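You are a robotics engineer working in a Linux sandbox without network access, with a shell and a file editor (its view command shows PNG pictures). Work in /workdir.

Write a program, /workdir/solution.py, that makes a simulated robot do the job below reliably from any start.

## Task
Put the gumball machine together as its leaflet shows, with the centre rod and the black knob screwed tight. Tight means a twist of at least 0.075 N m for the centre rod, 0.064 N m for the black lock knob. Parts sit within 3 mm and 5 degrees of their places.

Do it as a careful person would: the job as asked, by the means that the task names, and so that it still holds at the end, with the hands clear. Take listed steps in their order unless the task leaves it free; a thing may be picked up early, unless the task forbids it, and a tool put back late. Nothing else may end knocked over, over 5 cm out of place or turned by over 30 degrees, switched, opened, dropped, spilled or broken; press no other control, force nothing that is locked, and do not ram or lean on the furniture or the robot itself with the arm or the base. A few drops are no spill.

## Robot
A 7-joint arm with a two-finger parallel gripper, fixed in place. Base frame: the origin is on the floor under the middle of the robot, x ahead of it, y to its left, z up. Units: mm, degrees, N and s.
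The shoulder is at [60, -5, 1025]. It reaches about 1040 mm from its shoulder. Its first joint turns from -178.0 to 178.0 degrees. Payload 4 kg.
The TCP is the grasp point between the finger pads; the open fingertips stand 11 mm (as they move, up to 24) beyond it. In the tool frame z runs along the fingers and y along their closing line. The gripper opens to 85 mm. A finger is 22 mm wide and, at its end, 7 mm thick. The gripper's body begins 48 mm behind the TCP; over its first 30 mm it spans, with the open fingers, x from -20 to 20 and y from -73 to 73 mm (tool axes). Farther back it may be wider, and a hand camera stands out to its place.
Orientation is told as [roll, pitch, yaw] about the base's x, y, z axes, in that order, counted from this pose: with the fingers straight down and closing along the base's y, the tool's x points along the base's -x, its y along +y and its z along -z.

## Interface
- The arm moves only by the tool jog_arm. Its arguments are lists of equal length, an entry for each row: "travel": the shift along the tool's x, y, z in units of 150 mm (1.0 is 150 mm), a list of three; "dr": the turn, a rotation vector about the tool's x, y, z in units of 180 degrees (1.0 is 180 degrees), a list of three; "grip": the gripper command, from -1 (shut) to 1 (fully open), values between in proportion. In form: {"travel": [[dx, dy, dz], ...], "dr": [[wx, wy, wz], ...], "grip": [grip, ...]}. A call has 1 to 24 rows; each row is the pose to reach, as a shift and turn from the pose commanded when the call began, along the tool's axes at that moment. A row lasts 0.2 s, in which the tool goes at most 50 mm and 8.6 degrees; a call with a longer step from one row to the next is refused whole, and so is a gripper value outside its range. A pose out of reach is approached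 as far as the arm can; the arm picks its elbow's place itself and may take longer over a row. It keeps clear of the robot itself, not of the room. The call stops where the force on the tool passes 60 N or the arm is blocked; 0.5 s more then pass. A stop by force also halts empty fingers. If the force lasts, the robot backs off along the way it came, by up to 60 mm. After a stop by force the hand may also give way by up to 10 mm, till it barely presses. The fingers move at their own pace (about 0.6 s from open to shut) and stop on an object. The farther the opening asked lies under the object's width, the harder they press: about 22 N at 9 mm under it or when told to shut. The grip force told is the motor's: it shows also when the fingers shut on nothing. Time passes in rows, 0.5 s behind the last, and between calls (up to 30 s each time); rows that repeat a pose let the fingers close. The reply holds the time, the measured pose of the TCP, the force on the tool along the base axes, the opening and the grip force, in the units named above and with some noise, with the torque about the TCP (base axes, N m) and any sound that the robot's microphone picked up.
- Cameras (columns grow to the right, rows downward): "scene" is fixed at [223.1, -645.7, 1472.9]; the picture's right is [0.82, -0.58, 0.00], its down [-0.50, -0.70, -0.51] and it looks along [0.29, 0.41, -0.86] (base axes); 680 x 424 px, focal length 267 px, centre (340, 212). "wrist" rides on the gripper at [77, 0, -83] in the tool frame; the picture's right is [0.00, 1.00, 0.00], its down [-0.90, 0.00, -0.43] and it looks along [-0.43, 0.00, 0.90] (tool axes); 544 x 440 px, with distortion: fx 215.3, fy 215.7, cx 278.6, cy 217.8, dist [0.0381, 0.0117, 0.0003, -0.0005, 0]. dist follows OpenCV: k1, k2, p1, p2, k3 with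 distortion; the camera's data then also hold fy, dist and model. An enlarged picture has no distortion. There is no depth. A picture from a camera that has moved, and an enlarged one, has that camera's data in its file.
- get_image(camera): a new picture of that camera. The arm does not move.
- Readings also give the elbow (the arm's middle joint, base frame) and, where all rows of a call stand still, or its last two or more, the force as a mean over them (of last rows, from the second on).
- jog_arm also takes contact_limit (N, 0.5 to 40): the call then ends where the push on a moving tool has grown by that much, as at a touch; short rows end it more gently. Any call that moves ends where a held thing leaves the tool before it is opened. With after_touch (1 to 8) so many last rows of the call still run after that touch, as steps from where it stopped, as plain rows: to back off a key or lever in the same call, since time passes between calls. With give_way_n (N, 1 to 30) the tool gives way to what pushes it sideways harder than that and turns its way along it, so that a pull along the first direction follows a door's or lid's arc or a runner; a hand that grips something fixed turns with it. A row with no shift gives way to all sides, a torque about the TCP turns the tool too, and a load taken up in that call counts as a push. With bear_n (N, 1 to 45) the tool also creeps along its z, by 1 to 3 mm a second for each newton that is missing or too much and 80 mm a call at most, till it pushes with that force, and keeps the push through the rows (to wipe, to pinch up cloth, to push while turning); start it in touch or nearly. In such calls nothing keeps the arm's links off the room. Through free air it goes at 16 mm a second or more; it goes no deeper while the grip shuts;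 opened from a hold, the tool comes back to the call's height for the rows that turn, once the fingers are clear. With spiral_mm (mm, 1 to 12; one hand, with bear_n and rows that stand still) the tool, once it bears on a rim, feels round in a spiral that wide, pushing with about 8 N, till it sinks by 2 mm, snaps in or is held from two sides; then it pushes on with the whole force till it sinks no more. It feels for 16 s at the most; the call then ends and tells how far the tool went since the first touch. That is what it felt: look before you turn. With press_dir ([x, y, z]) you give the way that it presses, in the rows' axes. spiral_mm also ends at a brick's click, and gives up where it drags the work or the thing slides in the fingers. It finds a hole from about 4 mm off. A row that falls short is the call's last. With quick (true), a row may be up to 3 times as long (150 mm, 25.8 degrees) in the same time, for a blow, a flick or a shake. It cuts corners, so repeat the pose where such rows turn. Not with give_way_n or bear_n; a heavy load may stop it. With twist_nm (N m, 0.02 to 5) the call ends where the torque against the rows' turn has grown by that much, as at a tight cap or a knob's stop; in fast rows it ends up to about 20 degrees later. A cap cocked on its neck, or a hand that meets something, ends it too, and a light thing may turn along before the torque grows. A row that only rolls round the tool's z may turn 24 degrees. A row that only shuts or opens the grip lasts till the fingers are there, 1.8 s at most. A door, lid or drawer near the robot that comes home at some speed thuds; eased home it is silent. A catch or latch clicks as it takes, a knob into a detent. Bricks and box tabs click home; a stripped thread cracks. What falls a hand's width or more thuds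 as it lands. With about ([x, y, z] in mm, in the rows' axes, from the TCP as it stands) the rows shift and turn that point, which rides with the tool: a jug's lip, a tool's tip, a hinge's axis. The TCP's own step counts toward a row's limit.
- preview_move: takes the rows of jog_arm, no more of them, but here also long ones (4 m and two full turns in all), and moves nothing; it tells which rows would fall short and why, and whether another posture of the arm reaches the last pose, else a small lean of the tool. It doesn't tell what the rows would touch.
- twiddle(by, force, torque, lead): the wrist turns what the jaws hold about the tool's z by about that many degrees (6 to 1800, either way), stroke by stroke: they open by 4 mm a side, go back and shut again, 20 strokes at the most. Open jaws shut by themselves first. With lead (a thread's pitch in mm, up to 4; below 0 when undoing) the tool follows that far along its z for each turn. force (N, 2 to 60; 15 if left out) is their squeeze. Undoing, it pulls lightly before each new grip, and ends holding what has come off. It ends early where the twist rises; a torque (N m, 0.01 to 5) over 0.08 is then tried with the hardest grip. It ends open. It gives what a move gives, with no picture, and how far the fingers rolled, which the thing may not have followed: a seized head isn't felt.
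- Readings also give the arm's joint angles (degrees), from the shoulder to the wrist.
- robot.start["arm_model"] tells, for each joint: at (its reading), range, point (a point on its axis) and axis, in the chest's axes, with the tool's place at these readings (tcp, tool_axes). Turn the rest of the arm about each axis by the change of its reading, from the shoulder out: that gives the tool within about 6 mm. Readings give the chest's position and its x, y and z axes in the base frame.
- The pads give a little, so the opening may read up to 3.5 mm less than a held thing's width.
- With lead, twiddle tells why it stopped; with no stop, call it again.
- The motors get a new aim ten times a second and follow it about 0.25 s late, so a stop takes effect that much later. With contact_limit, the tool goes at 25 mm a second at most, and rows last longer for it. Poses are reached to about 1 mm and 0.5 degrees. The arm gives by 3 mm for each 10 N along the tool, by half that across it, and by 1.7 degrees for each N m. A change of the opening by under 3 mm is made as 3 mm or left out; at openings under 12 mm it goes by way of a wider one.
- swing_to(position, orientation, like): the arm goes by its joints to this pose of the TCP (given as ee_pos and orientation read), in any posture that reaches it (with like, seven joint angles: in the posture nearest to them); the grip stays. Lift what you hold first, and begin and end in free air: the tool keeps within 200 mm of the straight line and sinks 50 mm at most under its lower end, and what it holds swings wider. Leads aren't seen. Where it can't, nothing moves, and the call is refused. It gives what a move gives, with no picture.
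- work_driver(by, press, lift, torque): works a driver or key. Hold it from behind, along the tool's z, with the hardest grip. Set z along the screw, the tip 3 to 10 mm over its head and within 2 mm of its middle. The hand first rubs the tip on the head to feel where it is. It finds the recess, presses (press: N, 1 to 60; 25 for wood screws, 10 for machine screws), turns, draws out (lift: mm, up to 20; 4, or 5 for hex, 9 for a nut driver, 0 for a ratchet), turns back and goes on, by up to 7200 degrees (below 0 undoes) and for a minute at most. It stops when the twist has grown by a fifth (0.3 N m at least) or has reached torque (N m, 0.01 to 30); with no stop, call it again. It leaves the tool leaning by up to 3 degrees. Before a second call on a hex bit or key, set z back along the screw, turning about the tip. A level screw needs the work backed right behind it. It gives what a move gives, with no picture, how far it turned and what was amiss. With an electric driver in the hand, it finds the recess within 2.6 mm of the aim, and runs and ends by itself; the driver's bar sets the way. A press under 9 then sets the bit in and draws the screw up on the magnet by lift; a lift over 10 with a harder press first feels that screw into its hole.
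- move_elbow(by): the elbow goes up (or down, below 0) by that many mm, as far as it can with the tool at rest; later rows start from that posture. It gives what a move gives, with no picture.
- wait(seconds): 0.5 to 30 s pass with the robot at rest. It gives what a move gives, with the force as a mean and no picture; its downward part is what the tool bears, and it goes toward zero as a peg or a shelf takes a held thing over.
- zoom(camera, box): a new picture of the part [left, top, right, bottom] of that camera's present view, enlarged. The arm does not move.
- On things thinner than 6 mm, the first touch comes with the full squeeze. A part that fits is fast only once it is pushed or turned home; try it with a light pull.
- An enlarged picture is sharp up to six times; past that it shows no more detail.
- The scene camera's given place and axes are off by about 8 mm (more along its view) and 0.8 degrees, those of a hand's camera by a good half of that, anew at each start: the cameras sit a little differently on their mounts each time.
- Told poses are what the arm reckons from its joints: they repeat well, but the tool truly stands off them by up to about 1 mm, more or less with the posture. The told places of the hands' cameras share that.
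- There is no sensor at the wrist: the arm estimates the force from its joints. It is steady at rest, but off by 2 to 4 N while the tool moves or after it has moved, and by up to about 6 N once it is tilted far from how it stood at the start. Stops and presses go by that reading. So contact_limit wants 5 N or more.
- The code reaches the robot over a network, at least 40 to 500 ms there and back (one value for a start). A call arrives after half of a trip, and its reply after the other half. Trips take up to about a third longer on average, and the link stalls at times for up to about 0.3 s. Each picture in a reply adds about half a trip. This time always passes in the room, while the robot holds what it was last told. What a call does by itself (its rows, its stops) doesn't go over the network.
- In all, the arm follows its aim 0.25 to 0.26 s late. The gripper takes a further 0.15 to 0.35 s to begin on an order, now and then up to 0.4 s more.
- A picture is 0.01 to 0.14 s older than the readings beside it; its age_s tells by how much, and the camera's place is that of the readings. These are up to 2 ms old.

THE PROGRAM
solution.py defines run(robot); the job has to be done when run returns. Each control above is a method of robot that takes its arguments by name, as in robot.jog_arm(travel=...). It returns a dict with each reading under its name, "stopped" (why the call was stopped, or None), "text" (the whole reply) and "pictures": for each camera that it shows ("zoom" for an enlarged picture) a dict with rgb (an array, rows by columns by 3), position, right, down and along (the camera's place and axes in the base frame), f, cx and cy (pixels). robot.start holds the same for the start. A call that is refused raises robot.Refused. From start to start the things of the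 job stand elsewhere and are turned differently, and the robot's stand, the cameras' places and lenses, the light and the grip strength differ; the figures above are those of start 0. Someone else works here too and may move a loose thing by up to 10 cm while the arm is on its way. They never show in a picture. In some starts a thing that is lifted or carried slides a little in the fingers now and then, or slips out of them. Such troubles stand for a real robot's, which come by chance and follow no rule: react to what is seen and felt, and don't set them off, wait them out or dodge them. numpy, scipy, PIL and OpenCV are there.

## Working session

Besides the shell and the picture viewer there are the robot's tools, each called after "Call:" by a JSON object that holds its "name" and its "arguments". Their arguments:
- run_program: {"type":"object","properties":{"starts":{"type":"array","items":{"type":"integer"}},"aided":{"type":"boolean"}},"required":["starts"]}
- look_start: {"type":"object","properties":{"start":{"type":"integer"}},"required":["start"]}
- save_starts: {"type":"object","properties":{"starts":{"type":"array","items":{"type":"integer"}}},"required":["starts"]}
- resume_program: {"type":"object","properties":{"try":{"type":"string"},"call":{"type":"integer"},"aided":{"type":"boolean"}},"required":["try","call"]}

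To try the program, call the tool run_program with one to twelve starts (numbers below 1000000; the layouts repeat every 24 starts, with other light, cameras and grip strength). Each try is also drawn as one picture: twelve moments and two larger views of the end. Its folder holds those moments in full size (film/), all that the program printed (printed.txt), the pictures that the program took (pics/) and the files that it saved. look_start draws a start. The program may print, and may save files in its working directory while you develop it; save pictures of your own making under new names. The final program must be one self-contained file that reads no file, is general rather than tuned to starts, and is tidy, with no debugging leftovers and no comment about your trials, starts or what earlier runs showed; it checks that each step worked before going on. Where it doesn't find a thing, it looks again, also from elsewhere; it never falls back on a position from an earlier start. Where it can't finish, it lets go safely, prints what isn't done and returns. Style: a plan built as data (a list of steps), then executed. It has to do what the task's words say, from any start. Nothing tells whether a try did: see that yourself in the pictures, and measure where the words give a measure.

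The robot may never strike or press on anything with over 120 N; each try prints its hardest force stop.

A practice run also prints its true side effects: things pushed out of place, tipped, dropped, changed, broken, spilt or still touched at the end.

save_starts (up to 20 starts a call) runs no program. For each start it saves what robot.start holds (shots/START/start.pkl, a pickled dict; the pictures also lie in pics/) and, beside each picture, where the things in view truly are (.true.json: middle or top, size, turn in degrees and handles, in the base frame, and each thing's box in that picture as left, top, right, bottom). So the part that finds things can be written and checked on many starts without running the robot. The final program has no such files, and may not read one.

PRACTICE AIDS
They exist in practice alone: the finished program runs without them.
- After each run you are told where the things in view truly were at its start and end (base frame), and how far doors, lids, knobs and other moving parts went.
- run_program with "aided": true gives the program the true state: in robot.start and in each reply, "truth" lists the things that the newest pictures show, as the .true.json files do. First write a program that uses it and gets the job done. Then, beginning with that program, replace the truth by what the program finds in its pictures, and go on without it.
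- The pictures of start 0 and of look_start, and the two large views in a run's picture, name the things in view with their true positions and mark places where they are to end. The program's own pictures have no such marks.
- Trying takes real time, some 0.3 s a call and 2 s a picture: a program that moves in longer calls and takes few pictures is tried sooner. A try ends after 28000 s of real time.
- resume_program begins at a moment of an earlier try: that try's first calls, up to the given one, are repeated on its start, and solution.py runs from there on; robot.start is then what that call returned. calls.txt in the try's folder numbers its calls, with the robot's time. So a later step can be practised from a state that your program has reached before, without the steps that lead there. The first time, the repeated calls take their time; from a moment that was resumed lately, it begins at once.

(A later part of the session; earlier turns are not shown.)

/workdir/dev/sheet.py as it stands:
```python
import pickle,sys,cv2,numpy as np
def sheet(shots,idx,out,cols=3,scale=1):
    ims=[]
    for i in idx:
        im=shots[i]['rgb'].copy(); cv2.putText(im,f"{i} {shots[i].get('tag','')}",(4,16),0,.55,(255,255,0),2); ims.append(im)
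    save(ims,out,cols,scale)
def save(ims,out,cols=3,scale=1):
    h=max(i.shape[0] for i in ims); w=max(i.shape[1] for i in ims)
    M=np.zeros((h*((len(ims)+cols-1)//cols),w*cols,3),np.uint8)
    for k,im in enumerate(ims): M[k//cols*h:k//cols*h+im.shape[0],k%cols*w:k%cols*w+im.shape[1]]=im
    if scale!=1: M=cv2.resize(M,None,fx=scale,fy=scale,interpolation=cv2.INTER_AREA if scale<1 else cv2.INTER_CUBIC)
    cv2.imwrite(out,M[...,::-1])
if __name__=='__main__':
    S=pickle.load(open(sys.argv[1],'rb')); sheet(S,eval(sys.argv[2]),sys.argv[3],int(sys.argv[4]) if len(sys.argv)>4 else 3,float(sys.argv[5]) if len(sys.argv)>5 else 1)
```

```bash
cd /workdir; ls -la . src dev runs; cat src/a_frames.py; cat src/b_models.py
```

```text
.:
total 44
drwxr-xr-x  9 agent agent 4096 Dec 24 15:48 .
drwxr-xr-x 22 root  root  4096 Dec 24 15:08 ..
drwxr-xr-x  2 agent agent 4096 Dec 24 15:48 dev
-rw-r--r--  1 agent agent  521 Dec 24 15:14 mont.py
drwxr-xr-x  2 agent agent 4096 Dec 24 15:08 pics
drwxr-xr-x  8 agent agent 4096 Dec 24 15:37 runs
drwxr-xr-x 22 agent agent 4096 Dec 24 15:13 shots
-rw-r--r--  1 agent agent  448 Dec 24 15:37 solution.py
drwxr-xr-x  2 agent agent 4096 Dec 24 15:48 src
drwxr-xr-x  3 agent agent 4096 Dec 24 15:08 start0
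drwxr-xr-x  2 agent agent 4096 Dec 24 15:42 tmp

dev:
total 68
drwxr-xr-x 2 agent agent 4096 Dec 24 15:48 .
drwxr-xr-x 9 agent agent 4096 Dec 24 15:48 ..
-rw-r--r-- 1 agent agent  176 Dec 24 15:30 cal5.npy
-rw-r--r-- 1 agent agent  962 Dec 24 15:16 e1.py
-rw-r--r-- 1 agent agent 1966 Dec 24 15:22 e2.py
-rw-r--r-- 1 agent agent 1981 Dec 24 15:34 e3.py
-rw-r--r-- 1 agent agent 1081 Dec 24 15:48 ld.py
-rw-r--r-- 1 agent agent 5150 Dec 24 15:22 lib0.py
-rw-r--r-- 1 agent agent 3155 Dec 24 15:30 m1.py
-rw-r--r-- 1 agent agent 2600 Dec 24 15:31 m2.py
-rw-r--r-- 1 agent agent 1693 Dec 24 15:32 m3.py
-rw-r--r-- 1 agent agent 2355 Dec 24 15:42 m4.py
-rw-r--r-- 1 agent agent 3861 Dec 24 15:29 meas.py
-rw-r--r-- 1 agent agent  450 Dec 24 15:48 mounts.pkl
-rw-r--r-- 1 agent agent  869 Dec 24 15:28 sheet.py
-rw-r--r-- 1 agent agent  933 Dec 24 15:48 t1.py

runs:
total 32
drwxr-xr-x 8 agent agent 4096 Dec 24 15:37 .
drwxr-xr-x 9 agent agent 4096 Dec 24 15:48 ..
drwxr-xr-x 4 agent agent 4096 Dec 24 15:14 002_start0
drwxr-xr-x 4 agent agent 4096 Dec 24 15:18 003_start0
drwxr-xr-x 4 agent agent 4096 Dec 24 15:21 004_start0
drwxr-xr-x 4 agent agent 4096 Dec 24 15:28 005_start0
drwxr-xr-x 4 agent agent 4096 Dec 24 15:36 006_start6
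drwxr-xr-x 3 agent agent 4096 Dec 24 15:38 007_start6

src:
total 44
drwxr-xr-x 2 agent agent  4096 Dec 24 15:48 .
drwxr-xr-x 9 agent agent  4096 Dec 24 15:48 ..
-rw-r--r-- 1 agent agent  2456 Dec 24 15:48 a_frames.py
-rw-r--r-- 1 agent agent 12678 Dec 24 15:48 b_models.py
-rw-r--r-- 1 agent agent 12689 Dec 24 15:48 c_vision.py
"""Puts the gumball machine together in the order of its leaflet.

Every part has an edge model that is fitted to pictures of the hand camera: where it lies, how
it sits in the fingers, and whether it has come to rest in its place. Lengths are in mm, angles
in degrees, and a pose is a 4 x 4 matrix.
"""
import itertools
from dataclasses import dataclass
from functools import cached_property

import cv2
import numpy as np
from scipy.spatial.transform import Rotation


class Setback(Exception):
    """Something did not work out; the step may be tried again."""


# ---------------------------------------------------------------------------------- frames

X, Y, Z = np.eye(3)


def unit(v):
    return v / (np.linalg.norm(v, axis=-1, keepdims=True) + 1e-12)


def wrap(angle, period=360):
    return (angle + period / 2) % period - period / 2


def bearing(v):
    return np.degrees(np.arctan2(v[1], v[0]))


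def toward(angle):
    return np.array([np.cos(np.radians(angle)), np.sin(np.radians(angle)), 0.0])


def shift(offset):
    pose = np.eye(4)
    pose[:3, 3] = offset
    return pose


def turn(rotation, centre=(0, 0, 0)):
    """The turn by a rotation vector about a point."""
    pose = np.eye(4)
    pose[:3, :3] = cv2.Rodrigues(np.radians(np.asarray(rotation, float)))[0]
    pose[:3, 3] = centre - pose[:3, :3] @ centre
    return pose


def standing(place, yaw=0.0):
    return shift(place) @ turn(Z * yaw)


def inverse(pose):
    result = np.eye(4)
    result[:3, :3] = pose[:3, :3].T
    result[:3, 3] = -pose[:3, :3].T @ pose[:3, 3]
    return result


def apply(pose, points):
    return np.asarray(points, float) @ pose[:3, :3].T + pose[:3, 3]


def place_of(pose):
    return pose[:3, 3]


def yaw_of(pose):
    return bearing(pose[:3, 0])


def lean_of(pose):
    return np.degrees(np.arccos(np.clip(pose[2, 2], -1, 1)))


def rotation_of(pose):
    return Rotation.from_matrix(pose[:3, :3]).as_rotvec(degrees=True)


def gap_between(a, b):
    """The distance and the angle between two poses."""
    step = inverse(a) @ b
    return np.linalg.norm(place_of(step)), np.linalg.norm(rotation_of(step))


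def motion(amounts):
    """Three shifts and three turns as a pose."""
    return shift(amounts[:3]) @ turn(amounts[3:])


def hand_pose(place, facing, tilt=0.0):
    """Fingers down with the camera on the side `facing`, the tips tilted toward that side."""
    return standing(place, facing) @ turn(X * 180) @ turn(Y * tilt)


# ---------------------------------------------------------------------------------- shapes

def line(a, b, spacing=2.5):
    """Points along a straight edge, each with the edge's direction."""
    a, b = np.array(a, float), np.array(b, float)
    count = max(2, round(np.linalg.norm(b - a) / spacing))
    points = a + (b - a) * ((np.arange(count) + 0.5) / count)[:, None]
    return np.hstack([points, np.tile(unit(b - a), (count, 1))])


def ring(radius, z, x=0.0, y=0.0, span=(0, 360), count=None):
    count = count or int(np.clip(radius * 2.2, 24, 90))
    angles = span[0] + (np.arange(count) + 0.5) / count * (span[1] - span[0])
    out = np.array([toward(angle) for angle in angles])
    return np.hstack([out * radius + (x, y, z), np.cross(Z, out)])


def polygon(corners, spacing=2.5):
    return np.vstack([line(a, b, spacing) for a, b in zip(corners, corners[1:] + corners[:1])])


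def rectangle(x0, x1, y0, y1, z, corner=0.0, spacing=2.5):
    a, b, c, d = x0 + corner, x1 - corner, y0 + corner, y1 - corner
    edges = [line((a, y, z), (b, y, z), spacing) for y in (y0, y1)]
    edges += [line((x, c, z), (x, d, z), spacing) for x in (x0, x1)]
    if corner:
        edges += [ring(corner, z, x, y, (90 * k, 90 * k + 90), 3)
                  for k, (x, y) in enumerate([(b, d), (a, d), (a, c), (b, c)])]
    return np.vstack(edges)


def uprights(xs, ys, z0, z1, spacing=2.5):
    return np.vstack([line((x, y, z0), (x, y, z1), spacing) for x in xs for y in ys])


def moved(pose, edges):
    return np.hstack([apply(pose, edges[:, :3]), edges[:, 3:] @ pose[:3, :3].T])


def box(x0, x1, y0, y1, z0, z1, corner=0.0):
    """A solid: a box with rounded upright edges; the last entry is the radius of a bore."""
    return ((x0 + x1) / 2, (y0 + y1) / 2, (z0 + z1) / 2,
            abs(x1 - x0) / 2, abs(y1 - y0) / 2, abs(z1 - z0) / 2, corner, 0.0)


def tube(bore, radius, z0, z1):
    return box(-radius, radius, -radius, radius, z0, z1, radius)[:-1] + (bore,)


class Shape:
    """Solids, for room and for what they hide, and the edges that a picture shows of them."""

    def __init__(self, solids, top=(), others=(), pillars=(), ball=None, paint=None, swatch=None):
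        self.solids = np.array(solids, float)
        self.top = np.vstack([np.zeros((0, 6)), *top])        # edges that always show from above
        self.others = np.vstack([np.zeros((0, 6)), *others])
        self.pillars = pillars                                # (radius, z0, z1) of upright cylinders
        self.ball = ball                                      # (radius, z) of a glass sphere
        self.paint = paint                                    # the colour at the swatch's points
        self.swatch = None if swatch is None else swatch[:, :3]
        self.low = (self.solids[:, :3] - self.solids[:, 3:6]).min(0)
        self.high = (self.solids[:, :3] + self.solids[:, 3:6]).max(0)
        self.centre = (self.low + self.high) / 2
        self.radius = np.linalg.norm(self.high - self.centre)

    def distance(self, points):
        """How far points lie outside the solids; below zero inside."""
        nearest = np.full(points.shape[:-1], np.inf)
        for x, y, z, dx, dy, dz, corner, bore in self.solids:
            u = abs(points[..., 0] - x) - dx + corner
            v = abs(points[..., 1] - y) - dy + corner
            side = np.hypot(np.maximum(u, 0), np.maximum(v, 0)) + np.minimum(np.maximum(u, v), 0) - corner
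            if bore:
                side = np.maximum(side, bore - corner - side)
            w = abs(points[..., 2] - z) - dz
            outside = np.hypot(np.maximum(side, 0), np.maximum(w, 0))
            nearest = np.minimum(nearest, outside + np.minimum(np.maximum(side, w), 0))
        return nearest

    @cached_property
    def skin(self):
        """Points all over the solids' surface."""
        patches = []
        for x, y, z, dx, dy, dz, corner, _ in self.solids:
            spacing = np.clip(min(dx, dy) / 3, 4, 14)
            rim = rectangle(x - dx, x + dx, y - dy, y + dy, 0, min(corner, dx, dy), spacing)[:, :3]
            if corner == dx:
                rim = ring(dx, 0, x, y, count=max(12, int(6.3 * dx / spacing)))[:, :3]
            elif not corner:
                rim = np.vstack([rim, [(x + a, y + b, 0) for a in (-dx, dx) for b in (-dy, dy)]])
            patches += [rim + Z * level for level in np.linspace(z - dz, z + dz, int(2 * dz / spacing) + 2)]
        return np.vstack(patches)

    def outlines(self, eyes):
        """The edges of the round sides as seen from each of some places."""
        found = [np.zeros((len(eyes), 0, 6))]
        side = unit(np.cross(Z, eyes))[:, None]
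        for radius, z0, z1 in self.pillars:
            axis = line(Z * z0, Z * z1)
            sight = np.maximum(np.linalg.norm(eyes[:, :2], axis=1), radius)[:, None, None]
            sine = radius / sight
            for sign in (1, -1):
                offset = radius * (sign * side * np.sqrt(1 - sine ** 2) + np.cross(side, Z) * sine)
                found.append(axis + np.concatenate([offset, 0 * offset], 2))
        if self.ball:
            radius, z = self.ball
            back = (eyes - Z * z)[:, None]
            sine = radius / np.linalg.norm(back, axis=2, keepdims=True)
            up = np.cross(unit(back), side)
            cos, sin = ring(1, 0, count=90).T[:2, :, None]
            points = Z * z + radius * (unit(back) * sine + (side * cos + up * sin) * np.sqrt(1 - sine ** 2))
            found.append(np.concatenate([points, up * cos - side * sin], 2))
        return np.concatenate(found, 1)

    def edges(self, eye):
        """The edges that the shape itself does not hide from an eye."""
        edges = np.vstack([self.top, self.others, self.outlines(eye[None])[0]])
        return edges if self.ball else edges[~self.hides(edges[:, :3], eye, -0.1)]

    def hides(self, points, eye, margin):
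        """Which lines of sight from points to an eye come within a margin of the solids."""
        sight = eye - points
        length = np.linalg.norm(sight, axis=1, keepdims=True)
        steps = np.minimum(np.geomspace(0.8, 200, 64) + max(margin, 0) * 4, length - 30)
        return (self.distance(points[:, None] + (sight / length)[:, None] * steps[..., None]) < margin).any(1)


def face_plate(height):
    """The solid and the edges of the plate by which a front part slides in the rails."""
    return (box(-29.7, 29.7, -3.7, -0.3, 0.3, height - 0.3),
            rectangle(-29.8, 29.8, -3.8, -0.2, height - 0.2, spacing=1.6),
            np.vstack([uprights((-29.8, 29.8), (-3.8, -0.2), 2, height - 1),
                       rectangle(-29.8, 29.8, -3.8, -0.2, 0.2, spacing=3.5)]))


def body_shape():
    sides = (1, -1)
    return Shape(
        [box(-60, 60, -66, 60, 0, 11, 15), box(-47.5, 47.5, -47.5, 47.5, 11, 93.6, 12), tube(0, 8, 94, 127)]
        + [box(30.6 * s, 37 * s, -57.6, -47, 11, 93) for s in sides]
        + [box(25.2 * s, 30.6 * s, -57.6, -53.3, 11, 93) for s in sides],
        top=[rectangle(-47.6, 47.6, -47.6, 47.6, 93.9, 12), ring(6.4, 129, count=36), ring(5.3, 129, count=36)]
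        + [rectangle(33.2 * s, 37 * s, -57.6, -46.6, 94.4, spacing=1.5) for s in sides]
        + [line((25.4 * s, -57.6, 94.4), (30.4 * s, -57.6, 94.4), 1.2) for s in sides],
        others=[rectangle(-59.4, 59.4, -65.4, 59.4, 11.2, 15, spacing=3.5),
                uprights((-37, -25.2, 25.2, 37), (-57.7,), 14, 92, spacing=5)],
        paint="red", swatch=rectangle(-36, 36, -36, 36, 94, spacing=18))


def chute_shape():
    plate, plate_top, plate_sides = face_plate(35)
    return Shape(
        [plate, box(-16.2, 16.2, -27.4, -25.6, 1.7, 17.7), box(-16.2, 16.2, -27.4, -4, 1.7, 3.3)]
        + [box(14.7 * s, 16.2 * s, -25.6, -4, 1.7, 19.6) for s in (1, -1)],
        top=[plate_top, rectangle(-16.3, 16.3, -27.4, -25.7, 17.8, spacing=1.8)]
        + [line((x, -25, 19.7), (x, -5, 19.7), 1.8) for x in (-16.3, -14.7, 14.7, 16.3)],
        others=[plate_sides, rectangle(-16.3, 16.3, -27.4, -4, 1.7), uprights((-16.3, 16.3), (-27.4,), 3, 17)],
        paint="plain", swatch=rectangle(-15, 15, -25, -2, 20, spacing=10))


def coin_shape():
    plate, plate_top, plate_sides = face_plate(47)
    boss = moved(shift((0, 0, 18)) @ turn(X * 90), ring(14, 8.8))
    return Shape(
        [plate, box(-4.3, 4.3, -27, -9, 3.5, 31.5), box(-10, 10, -8.6, -4, 8, 28)],
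        top=[plate_top, rectangle(-4.5, 4.5, -27.2, -9.5, 31.6, 2, spacing=1.8)],
        others=[plate_sides, boss],
        paint="gold", swatch=np.vstack([line((-26, -2, 47), (26, -2, 47), 9), line((0, -24, 32), (0, -12, 32), 4)]))


def wheel_shape():
    pockets = [ring(11.4, 10, *toward(angle)[:2] * 30) for angle in (0, 120, 240)]
    return Shape([tube(8.8, 45.9, 0, 9.9), tube(8.8, 14.9, 10, 20), tube(8.8, 13, 20, 21.9)],
                 top=[ring(46, 10), ring(8.7, 22), ring(13, 22), *pockets],
                 others=[ring(46, 0), ring(15, 20)], paint="light", swatch=ring(43.5, 10, count=12))


def tray_shape():
    return Shape([box(-120, 120, -160, 160, 0, 3.5, 14)]
                 + [box(113 * s, 120 * s, -155, 155, 0, 18) for s in (1, -1)]
                 + [box(-115, 115, 153 * s, 160 * s, 0, 18) for s in (1, -1)],
                 top=[rectangle(-119.5, 119.5, -159.5, 159.5, 17, 14, spacing=8)],
                 paint="plain", swatch=rectangle(-105, 105, -145, 145, 4, spacing=40))


def leaflet_shape():
    width, height, lean = 185, 290, 23
    sheet = turn(X * (90 - lean))
    slabs = [(z, z * np.tan(np.radians(lean))) for z in np.arange(0, 260, 20)]
    return Shape([box(-width, width, y, 150, z, z + 20) for z, y in slabs],
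                 top=[moved(sheet, rectangle(-width, width, 0, height, 0, spacing=10))],
                 paint="light", swatch=moved(sheet, rectangle(5 - width, width - 5, 4, 90, 0, spacing=30)))


SHAPES = {
    "body": body_shape(),
    "chute": chute_shape(),
    "coin mechanism": coin_shape(),
    "hopper": Shape([tube(8.8, 53, 0, 3.9), tube(52.8, 55.9, 3.5, 23.9)],
                    top=[ring(56, 24), ring(52.7, 24), ring(8.7, 4, count=36)], others=[ring(56, 3.5)],
                    paint="red", swatch=ring(28, 4, count=12)),
    "dosing wheel": wheel_shape(),
    "brush plate": Shape([tube(15.7, 50, 0, 2.5), tube(15.7, 20.4, 2.5, 14.9)],
                         top=[ring(50.1, 2.6), ring(15.6, 15), ring(20.5, 15), ring(10.7, 2.7, -31.5, count=36)],
                         others=[ring(20.5, 2.7)], paint="plain", swatch=ring(46, 3, count=12)),
    "centre rod": Shape([tube(0, 3.9, 0, 126), tube(0, 6.9, 10, 12), tube(0, 7.7, 39, 68.9)],
                        top=[ring(3, 127, count=16), ring(7.9, 69)],
                        others=[ring(7.9, 39), ring(7, 12.1), ring(4, 113, count=16)],
                        pillars=[(4, 72, 125), (8, 40, 68), (4, 14, 37), (4, 1, 9)],
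                        paint="plain", swatch=line(Z * 42, Z * 66, 6)),
    "globe": Shape([tube(40, 50, 0, 10), tube(50, 58, 10, 24), tube(55, 61, 24, 60), tube(46, 57, 60, 75),
                    tube(34, 50, 75, 86), tube(25, 41, 86, 93), tube(25, 28, 93, 104)],
                   top=[ring(25, 104), ring(28, 104)], ball=(61, 42)),
    "lid": Shape([tube(4.8, 24, 0, 8), tube(4.8, 34.8, 8, 9.9), tube(4.8, 24, 10, 14), tube(4.8, 12.9, 14, 25.9)],
                 top=[ring(35, 10), ring(13, 26), ring(4.7, 26)], others=[ring(13, 17)],
                 paint="red", swatch=ring(26, 14, count=12)),
    "knob": Shape([tube(0, 14.1, 0, 14.4), tube(0, 9, 14, 17.5)],
                  top=[ring(14.3, 14.5, count=48)], others=[ring(14.3, 0.2, count=48)], pillars=[(14.5, 1, 14)],
                  paint="dark", swatch=ring(10, 16, count=10)),
    "tray": tray_shape(),
    "leaflet": leaflet_shape(),
}


def finger_length(opening):
    """How far the fingertips stand beyond the TCP; they swing forward as they close."""
    return np.sqrt(57.15 ** 2 - (opening / 2 - 5) ** 2) - 32.9


def hand_shape(opening):
    half, tip = opening / 2, finger_length(opening)
    solids = [box(-20, 20, -64, 64, -78, -48), box(-38, 38, -45, 45, -140, -78, 30), tube(0, 48, -310, -135),
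              box(56, 100, -23, 23, -112, -75), box(38, 85, -48, 48, -175, -112)]
    for side in (1, -1):
        solids += [box(-11, 11, side * half, side * (half + 7.5), tip - 20, tip),
                   box(-11, 11, side * half, side * (half + 13), tip - 38, tip - 20),
                   box(-14, 14, side * (half + 2), side * (half + 31), tip - 56, tip - 38),
                   box(-20, 20, side * half * 0.6, side * (half + 16), -48, tip - 40),
                   box(-14, 14, side * half, side * (0.55 * half + 50), -48, tip - 52)]
    return Shape(solids)
```

```bash
cd /workdir; cat src/c_vision.py; cat dev/ld.py; cat dev/t1.py
```

```text
# -------------------------------------------------------------------------------- pictures

DIRECTIONS = 12


class View:
    """A picture with its camera's pose."""

    def __init__(self, picture, camera, tool=None, opening=None):
        self.rgb = np.asarray(picture["rgb"])
        self.focal = np.array([picture["f"], picture.get("fy", picture["f"])])
        self.middle = np.array([picture["cx"], picture["cy"]]) - 0.5
        self.lens = picture.get("dist")
        self.camera, self.tool, self.opening = camera, tool, opening
        self.size = np.array(self.rgb.shape[1::-1])
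        self.spread = {}

    @property
    def eye(self):
        return place_of(self.camera)

    def project(self, points):
        local = apply(inverse(self.camera), points)
        flat = local[..., :2] / np.maximum(local[..., 2:], 1e-3)
        if self.lens is not None:
            square = np.minimum((flat ** 2).sum(-1, keepdims=True), 9)
            flat = flat * (1 + self.lens[0] * square + self.lens[1] * square ** 2)
        return flat * self.focal + self.middle

    def onto_level(self, pixels, z):
        """Where the pixels' lines of sight meet a level plane."""
        flat = seen = (pixels - self.middle) / self.focal
        for _ in range(0 if self.lens is None else 6):
            square = (flat ** 2).sum(-1, keepdims=True)
            flat = seen / (1 + self.lens[0] * square + self.lens[1] * square ** 2)
        rays = np.c_[flat, np.ones(len(flat))] @ self.camera[:3, :3].T
        return self.eye + rays * ((z - self.eye[2]) / np.minimum(rays[:, 2], -1e-3))[:, None]

    def shows(self, pixels):
        return ((pixels > 3) & (pixels < self.size - 6)).all(-1)

    def scale(self, point):
        """Pixels to the mm at a point."""
        return self.focal[0] / max(apply(inverse(self.camera), point)[2], 1)

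    def trace(self, edges):
        """The pixels of edge points and the edges' normals there."""
        pixels = self.project(edges[..., :3])
        along = unit(self.project(edges[..., :3] + 0.1 * edges[..., 3:]) - pixels)
        return pixels, along[..., ::-1] * (1, -1)

    @cached_property
    def tone(self):
        return cv2.GaussianBlur(np.sqrt(self.rgb.astype(np.float32)) * 16, (0, 0), 0.9)

    @cached_property
    def contrast(self):
        """For each pixel, how clearly a sharp edge passes (0 to 1) and the angle of its normal."""
        gx, gy = (cv2.Sobel(self.tone, cv2.CV_32F, *order, scale=1 / 8) for order in ((1, 0), (0, 1)))
        xx, yy, xy = (cv2.GaussianBlur(m.sum(2), (0, 0), 0.8) for m in (gx * gx, gy * gy, gx * gy))
        slope = np.sqrt(np.hypot(xx - yy, 2 * xy))
        ridge = np.maximum(slope - 0.8 * cv2.GaussianBlur(slope, (0, 0), 3), 0)
        return ridge / (ridge + 2.5 * np.median(slope) + 0.3), np.arctan2(2 * xy, xx - yy) / 2

    def evidence(self, pixels, normals, slack):
        """How clearly an edge of the right direction passes within `slack` pixels of each pixel."""
        slack = int(np.clip(round(slack), 1, 12))
        if slack not in self.spread:
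            strength, angle = self.contrast
            disc = cv2.getStructuringElement(cv2.MORPH_ELLIPSE, (slack // 2 * 2 + 1,) * 2)
            self.spread[slack] = np.array([
                cv2.GaussianBlur(cv2.dilate(strength * np.cos(angle - k * np.pi / DIRECTIONS) ** 16, disc),
                                 (0, 0), slack / 2.5) for k in range(DIRECTIONS)], np.float16)
        layer = np.rint(np.arctan2(normals[..., 1], normals[..., 0]) * DIRECTIONS / np.pi).astype(int) % DIRECTIONS
        cell = np.rint(np.clip(pixels, 0, self.size - 1)).astype(int)
        return self.spread[slack][layer, cell[..., 1], cell[..., 0]].astype(np.float32) * self.shows(pixels)

    def offsets(self, pixels, normals, reach):
        """How far along its normal the best edge lies from each pixel, and how much it counts."""
        steps = np.arange(-reach - 1, reach + 1.01, 0.5)
        along = normals[:, ::-1] * (1, -1)
        profile = 0
        for aside in (-3, -1.5, 0, 1.5, 3):
            grid = ((pixels + along * aside)[:, None] + normals[:, None] * steps[:, None]).astype(np.float32)
            profile = profile + cv2.remap(self.tone, grid, None, cv2.INTER_LINEAR, borderMode=cv2.BORDER_REPLICATE) / 5
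        slope = np.linalg.norm(profile[:, 2:] - profile[:, :-2], axis=2)
        left, middle, right, steps = slope[:, :-2], slope[:, 1:-1], slope[:, 2:], steps[2:-2]
        merit = np.sqrt(middle) * ((middle >= left) & (middle >= right)) * np.exp(-(steps / reach) ** 2)
        best = np.arange(len(pixels)), merit.argmax(1)
        left, middle, right = left[best], middle[best], right[best]
        fraction = np.clip((right - left) / (4 * middle - 2 * left - 2 * right + 1e-6), -0.5, 0.5)
        weight = (merit[best] > 0) * middle ** 2 / (middle ** 2 + (2.5 * self.grain) ** 2)
        return steps[best[1]] + fraction / 2, weight * self.shows(pixels)

    @cached_property
    def grain(self):
        return float(np.median(np.linalg.norm(np.diff(self.tone, axis=1), axis=2))) + 0.15

    @cached_property
    def paints(self):
        colour = cv2.GaussianBlur(self.rgb.astype(np.float32), (0, 0), 0.8) + 4
        red, green, blue = colour.transpose(2, 0, 1)
        value = colour.mean(2)
        around = cv2.resize(cv2.medianBlur(cv2.resize(value.astype(np.uint8), (68, 55)), 31), self.size) + 1.0
        plain = np.ptp(colour, axis=2) < 0.3 * value
        return {"red": (red > 1.45 * green) & (red > 1.45 * blue) & (green < 1.35 * blue),
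                "gold": (red > 1.4 * blue) & (green > 1.3 * blue) & (green > 0.55 * red) & (red > 0.97 * green),
                "light": (np.ptp(colour, axis=2) < 0.45 * value) & (value > 0.9 * around),
                "dark": value < 0.8 * around, "plain": plain}

    def painted(self, points, paint):
        """Which of the points have a colour; those outside the picture count half."""
        pixels = self.project(points)
        cell = np.rint(np.clip(pixels, 0, self.size - 1)).astype(int)
        return np.where(self.shows(pixels), self.paints[paint][cell[..., 1], cell[..., 0]], 0.5)


@dataclass
class Fit:
    pose: np.ndarray
    support: float      # how well the edges in view agree with the pictures, 0 to 1
    seen: float         # the share of the edges that is in view


def edges_in_view(shape, pose, view, blinds=()):
    """The shape's edges that a view shows past the hand and other things, and their share."""
    edges = moved(pose, shape.edges(apply(inverse(pose), view.eye)))
    count = len(edges)
    edges = edges[view.shows(view.project(edges[:, :3]))]
    if view.tool is not None:
        blinds = [*blinds, (hand_shape(view.opening), view.tool, 0.4)]
    for blind, where, margin in blinds:
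        back = inverse(where)
        edges = edges[~blind.hides(apply(back, edges[:, :3]), apply(back, view.eye), margin)]
    return edges, len(edges) / max(count, 1)


def pixel_rates(view, points, axes):
    """How the points' pixels move with the six small motions in the frame `axes`."""
    pixels, back = view.project(points), inverse(axes)
    return np.stack([view.project(apply(axes @ motion(0.01 * step) @ back, points)) - pixels
                     for step in np.eye(6)], 2) / 0.01


def search(sights, axes, spread, count=3):
    """The best few distinct motions within `spread` that lay the edges onto the pictures' edges."""
    free = spread > 0
    random = np.random.default_rng(0)
    traces = []
    for view, edges in sights:
        edges = edges[::len(edges) // 220 + 1]
        traces.append((view, *view.trace(edges), pixel_rates(view, edges[:, :3], axes)))
    sway = np.sqrt(np.mean(np.vstack([(rates ** 2).sum(1) for *_, rates in traces]), 0)) + 1e-6

    def best_around(centre, ranges, tries):
        pixels = np.maximum(ranges * sway, 1)[free]
        slack = max(1, 1.3 * (np.prod(2 * pixels) / tries) ** (1 / free.sum()))
        amounts = centre + np.vstack([np.zeros(6), random.uniform(-1, 1, (tries, 6)) * ranges])
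        scores = sum(view.evidence(at + np.einsum("mij,nj->nmi", rates, amounts), normals, slack).sum(1)
                     for view, at, normals, rates in traces)
        return amounts[np.argsort(-scores)], min(slack, 12)

    ranked, slack = best_around(np.zeros(6), spread, 5000)
    found = []
    while len(ranked) and len(found) < count:
        near = np.minimum(spread, 2 * slack / sway)
        found.append(best_around(ranked[0], near, 800)[0][0])
        ranked = ranked[(abs(ranked - ranked[0]) * sway).max(1) > 2.5 * slack]
    return found


def misfit(view, edges, reach):
    """The edges' normals in the picture, their offsets from its edges, and robust weights."""
    pixels, normals = view.trace(edges)
    offsets, weights = view.offsets(pixels, normals, reach)
    return normals, offsets, weights / (1 + (offsets / (reach / 3.5)) ** 2)


def settle(sights, axes, spread):
    """The small motion that lays the edges exactly onto the pictures' edges."""
    total = np.eye(4)
    stiffness = np.diag(1 / np.maximum(spread, 1e-4) ** 2)
    for reach in (5, 4, 3, 3, 2, 2, 2):
        left, right = stiffness.copy(), np.zeros(6)
        for view, edges in sights:
            edges = moved(total, edges)
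            normals, offsets, weights = misfit(view, edges, reach)
            rates = np.einsum("mi,mij->mj", normals, pixel_rates(view, edges[:, :3], axes))
            left += (rates.T * weights) @ rates / 4
            right += (rates.T * weights) @ offsets / 4
        total = axes @ motion(np.linalg.solve(left, right)) @ inverse(axes) @ total
    return total


def judge(shape, pose, views, blinds=()):
    scores, shares, colours = [np.zeros(0)], [0.0], []
    for view in views:
        edges, share = edges_in_view(shape, pose, view, blinds)
        if len(edges) > 10:
            scores.append(view.evidence(*view.trace(edges), 2))
            shares.append(share)
            if shape.paint:
                colours.append(view.painted(apply(pose, shape.swatch), shape.paint).mean())
    scores = np.concatenate(scores)
    colour = min(1, 0.3 + 1.4 * np.mean(colours)) if colours else 1
    return Fit(pose, float(scores.mean() * colour) if len(scores) else 0.0, max(shares))


def fit(shape, pose, views, spread, blinds=(), axes=None, give=None):
    """Fits a shape near a pose.

    `spread` is the range searched for the three shifts and three turns in the frame `axes` (the
    base's axes at the shape's middle, if none is given); `give` lets others yield a little too.
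    """
    def sights_at(where):
        sights = [(view, edges_in_view(shape, where, view, blinds)[0]) for view in views]
        return [(view, edges) for view, edges in sights if len(edges) > 10]

    spread = np.array(spread, float)
    loose = spread if give is None else np.maximum(spread, give)
    axes = shift(apply(pose, shape.centre)) if axes is None else axes
    best = Fit(pose, 0.0, 0.0)
    sights = sights_at(pose)
    for amounts in search(sights, axes, spread) if sights else ():
        guess = axes @ motion(amounts) @ inverse(axes) @ pose
        for _ in range(2):
            guess = settle(sights_at(guess), axes, loose) @ guess
        best = max(best, judge(shape, guess, views, blinds), key=lambda found: found.support)
    return best


def calibrate(shape, poses, views, mount):
    """The camera's pose on the hand, and the shape's pose, at which all views agree.

    `poses` are the shape's poses as fitted to each view alone with the present `mount`.
    """
    marks = []
    for pose, view in zip(poses, views):
        edges = edges_in_view(shape, pose, view)[0]
        normals, offsets, weights = misfit(view, edges, 2)
        pixels = view.project(edges[:, :3]) + normals * offsets[:, None]
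        marks.append((apply(inverse(pose), edges[:, :3]), pixels, normals, np.sqrt(weights)))

    def errors(amounts):
        pose = poses[0] @ motion(amounts[6:])
        for view in views:
            view.camera = view.tool @ mount @ motion(amounts[:6])
        return np.concatenate([((view.project(apply(pose, points)) - pixels) * normals).sum(1) * weights
                               for view, (points, pixels, normals, weights) in zip(views, marks)])

    amounts = np.zeros(12)
    stiffness = np.diag([0.1] * 3 + [10] * 3 + [0] * 3 + [1e6, 1e6, 0])
    for _ in range(6):
        now = errors(amounts)
        rates = np.array([(errors(amounts + 0.01 * step) - now) / 0.01 for step in np.eye(12)])
        amounts -= np.linalg.solve(rates @ rates.T + stiffness, rates @ now + stiffness @ amounts)
    return mount @ motion(amounts[:6]), poses[0] @ motion(amounts[6:]), np.sqrt(np.mean(errors(amounts) ** 2))


import glob,sys,pickle,time
sys.path.insert(0,'/workdir/dev')
exec(''.join(open(f).read() for f in sorted(glob.glob('/workdir/src/*.py'))))
from sheet import save
np.set_printoptions(suppress=True,precision=2,linewidth=170)
MOUNT0=np.eye(4); MOUNT0[:3,3]=[77,0,-83]; MOUNT0[:3,:3]=np.array([[0,1,0],[-0.9026,0,-0.4305],[-0.4305,0,0.9026]]).T
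def oldview(s,mount=MOUNT0,told=False):
    T=np.eye(4);T[:3,:3]=s['R'];T[:3,3]=s['p']
    if told:
        C=np.eye(4);C[:3,:3]=np.array([s['right'],s['down'],s['along']]).T;C[:3,3]=s['position'];T=C@inverse(MOUNT0)
    return View(s,T@mount,T,85)
def overlay(view,items,scale=1,text='',gain=1,blinds=()):
    im=cv2.resize(view.rgb,None,fx=scale,fy=scale,interpolation=cv2.INTER_CUBIC)
    if gain!=1: im=np.clip((im-np.median(im))*gain+110,0,255).astype(np.uint8)
    for shape,pose in items:
        for u in view.project(edges_in_view(shape,pose,view,blinds)[0][:,:3]):
            cv2.circle(im,tuple((((u+.5)*scale-.5)*16).astype(int)),12,(0,255,255),-1,cv2.LINE_AA,4)
    cv2.putText(im,text,(4,16),0,.55,(255,255,0),2); return im
exec(open('/workdir/dev/ld.py').read())
A=pickle.load(open('runs/005_start0/shots.pkl','rb')); B=pickle.load(open('runs/006_start6/shots.pkl','rb'))
body=SHAPES['body']; M={}
for nm,S,idx,p0 in (('5',A,range(8),standing((437,-526,740),-134)),('6',B,range(3),standing((378.5,-587.4,740),30))):
  for told in (True,False):
    V=[oldview(S[i],told=told) for i in idx]; t=time.time()
    F=[fit(body,p0,[v],(12,12,10,0,0,3),give=(0,0,0,1,1,0)) for v in V]
    print([round(f.support,2) for f in F],time.time()-t)
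    m,p,e=calibrate(body,[standing(place_of(F[0].pose),yaw_of(F[0].pose))]+[f.pose for f in F[1:]],V,MOUNT0)
    F=[fit(body,p,[v],(1,1,1,0,0,1)) for v in V]; m,p,e=calibrate(body,[f.pose for f in F],V,m)
    print(nm,told,place_of(m),rotation_of(inverse(MOUNT0)@m),place_of(p),yaw_of(p),e); M[nm]=m
  if nm=='5': save([overlay(V[i],[(body,p)]) for i in (0,5,6,7)],'tmp/a.png',2)
pickle.dump(M,open('dev/mounts.pkl','wb'))
```

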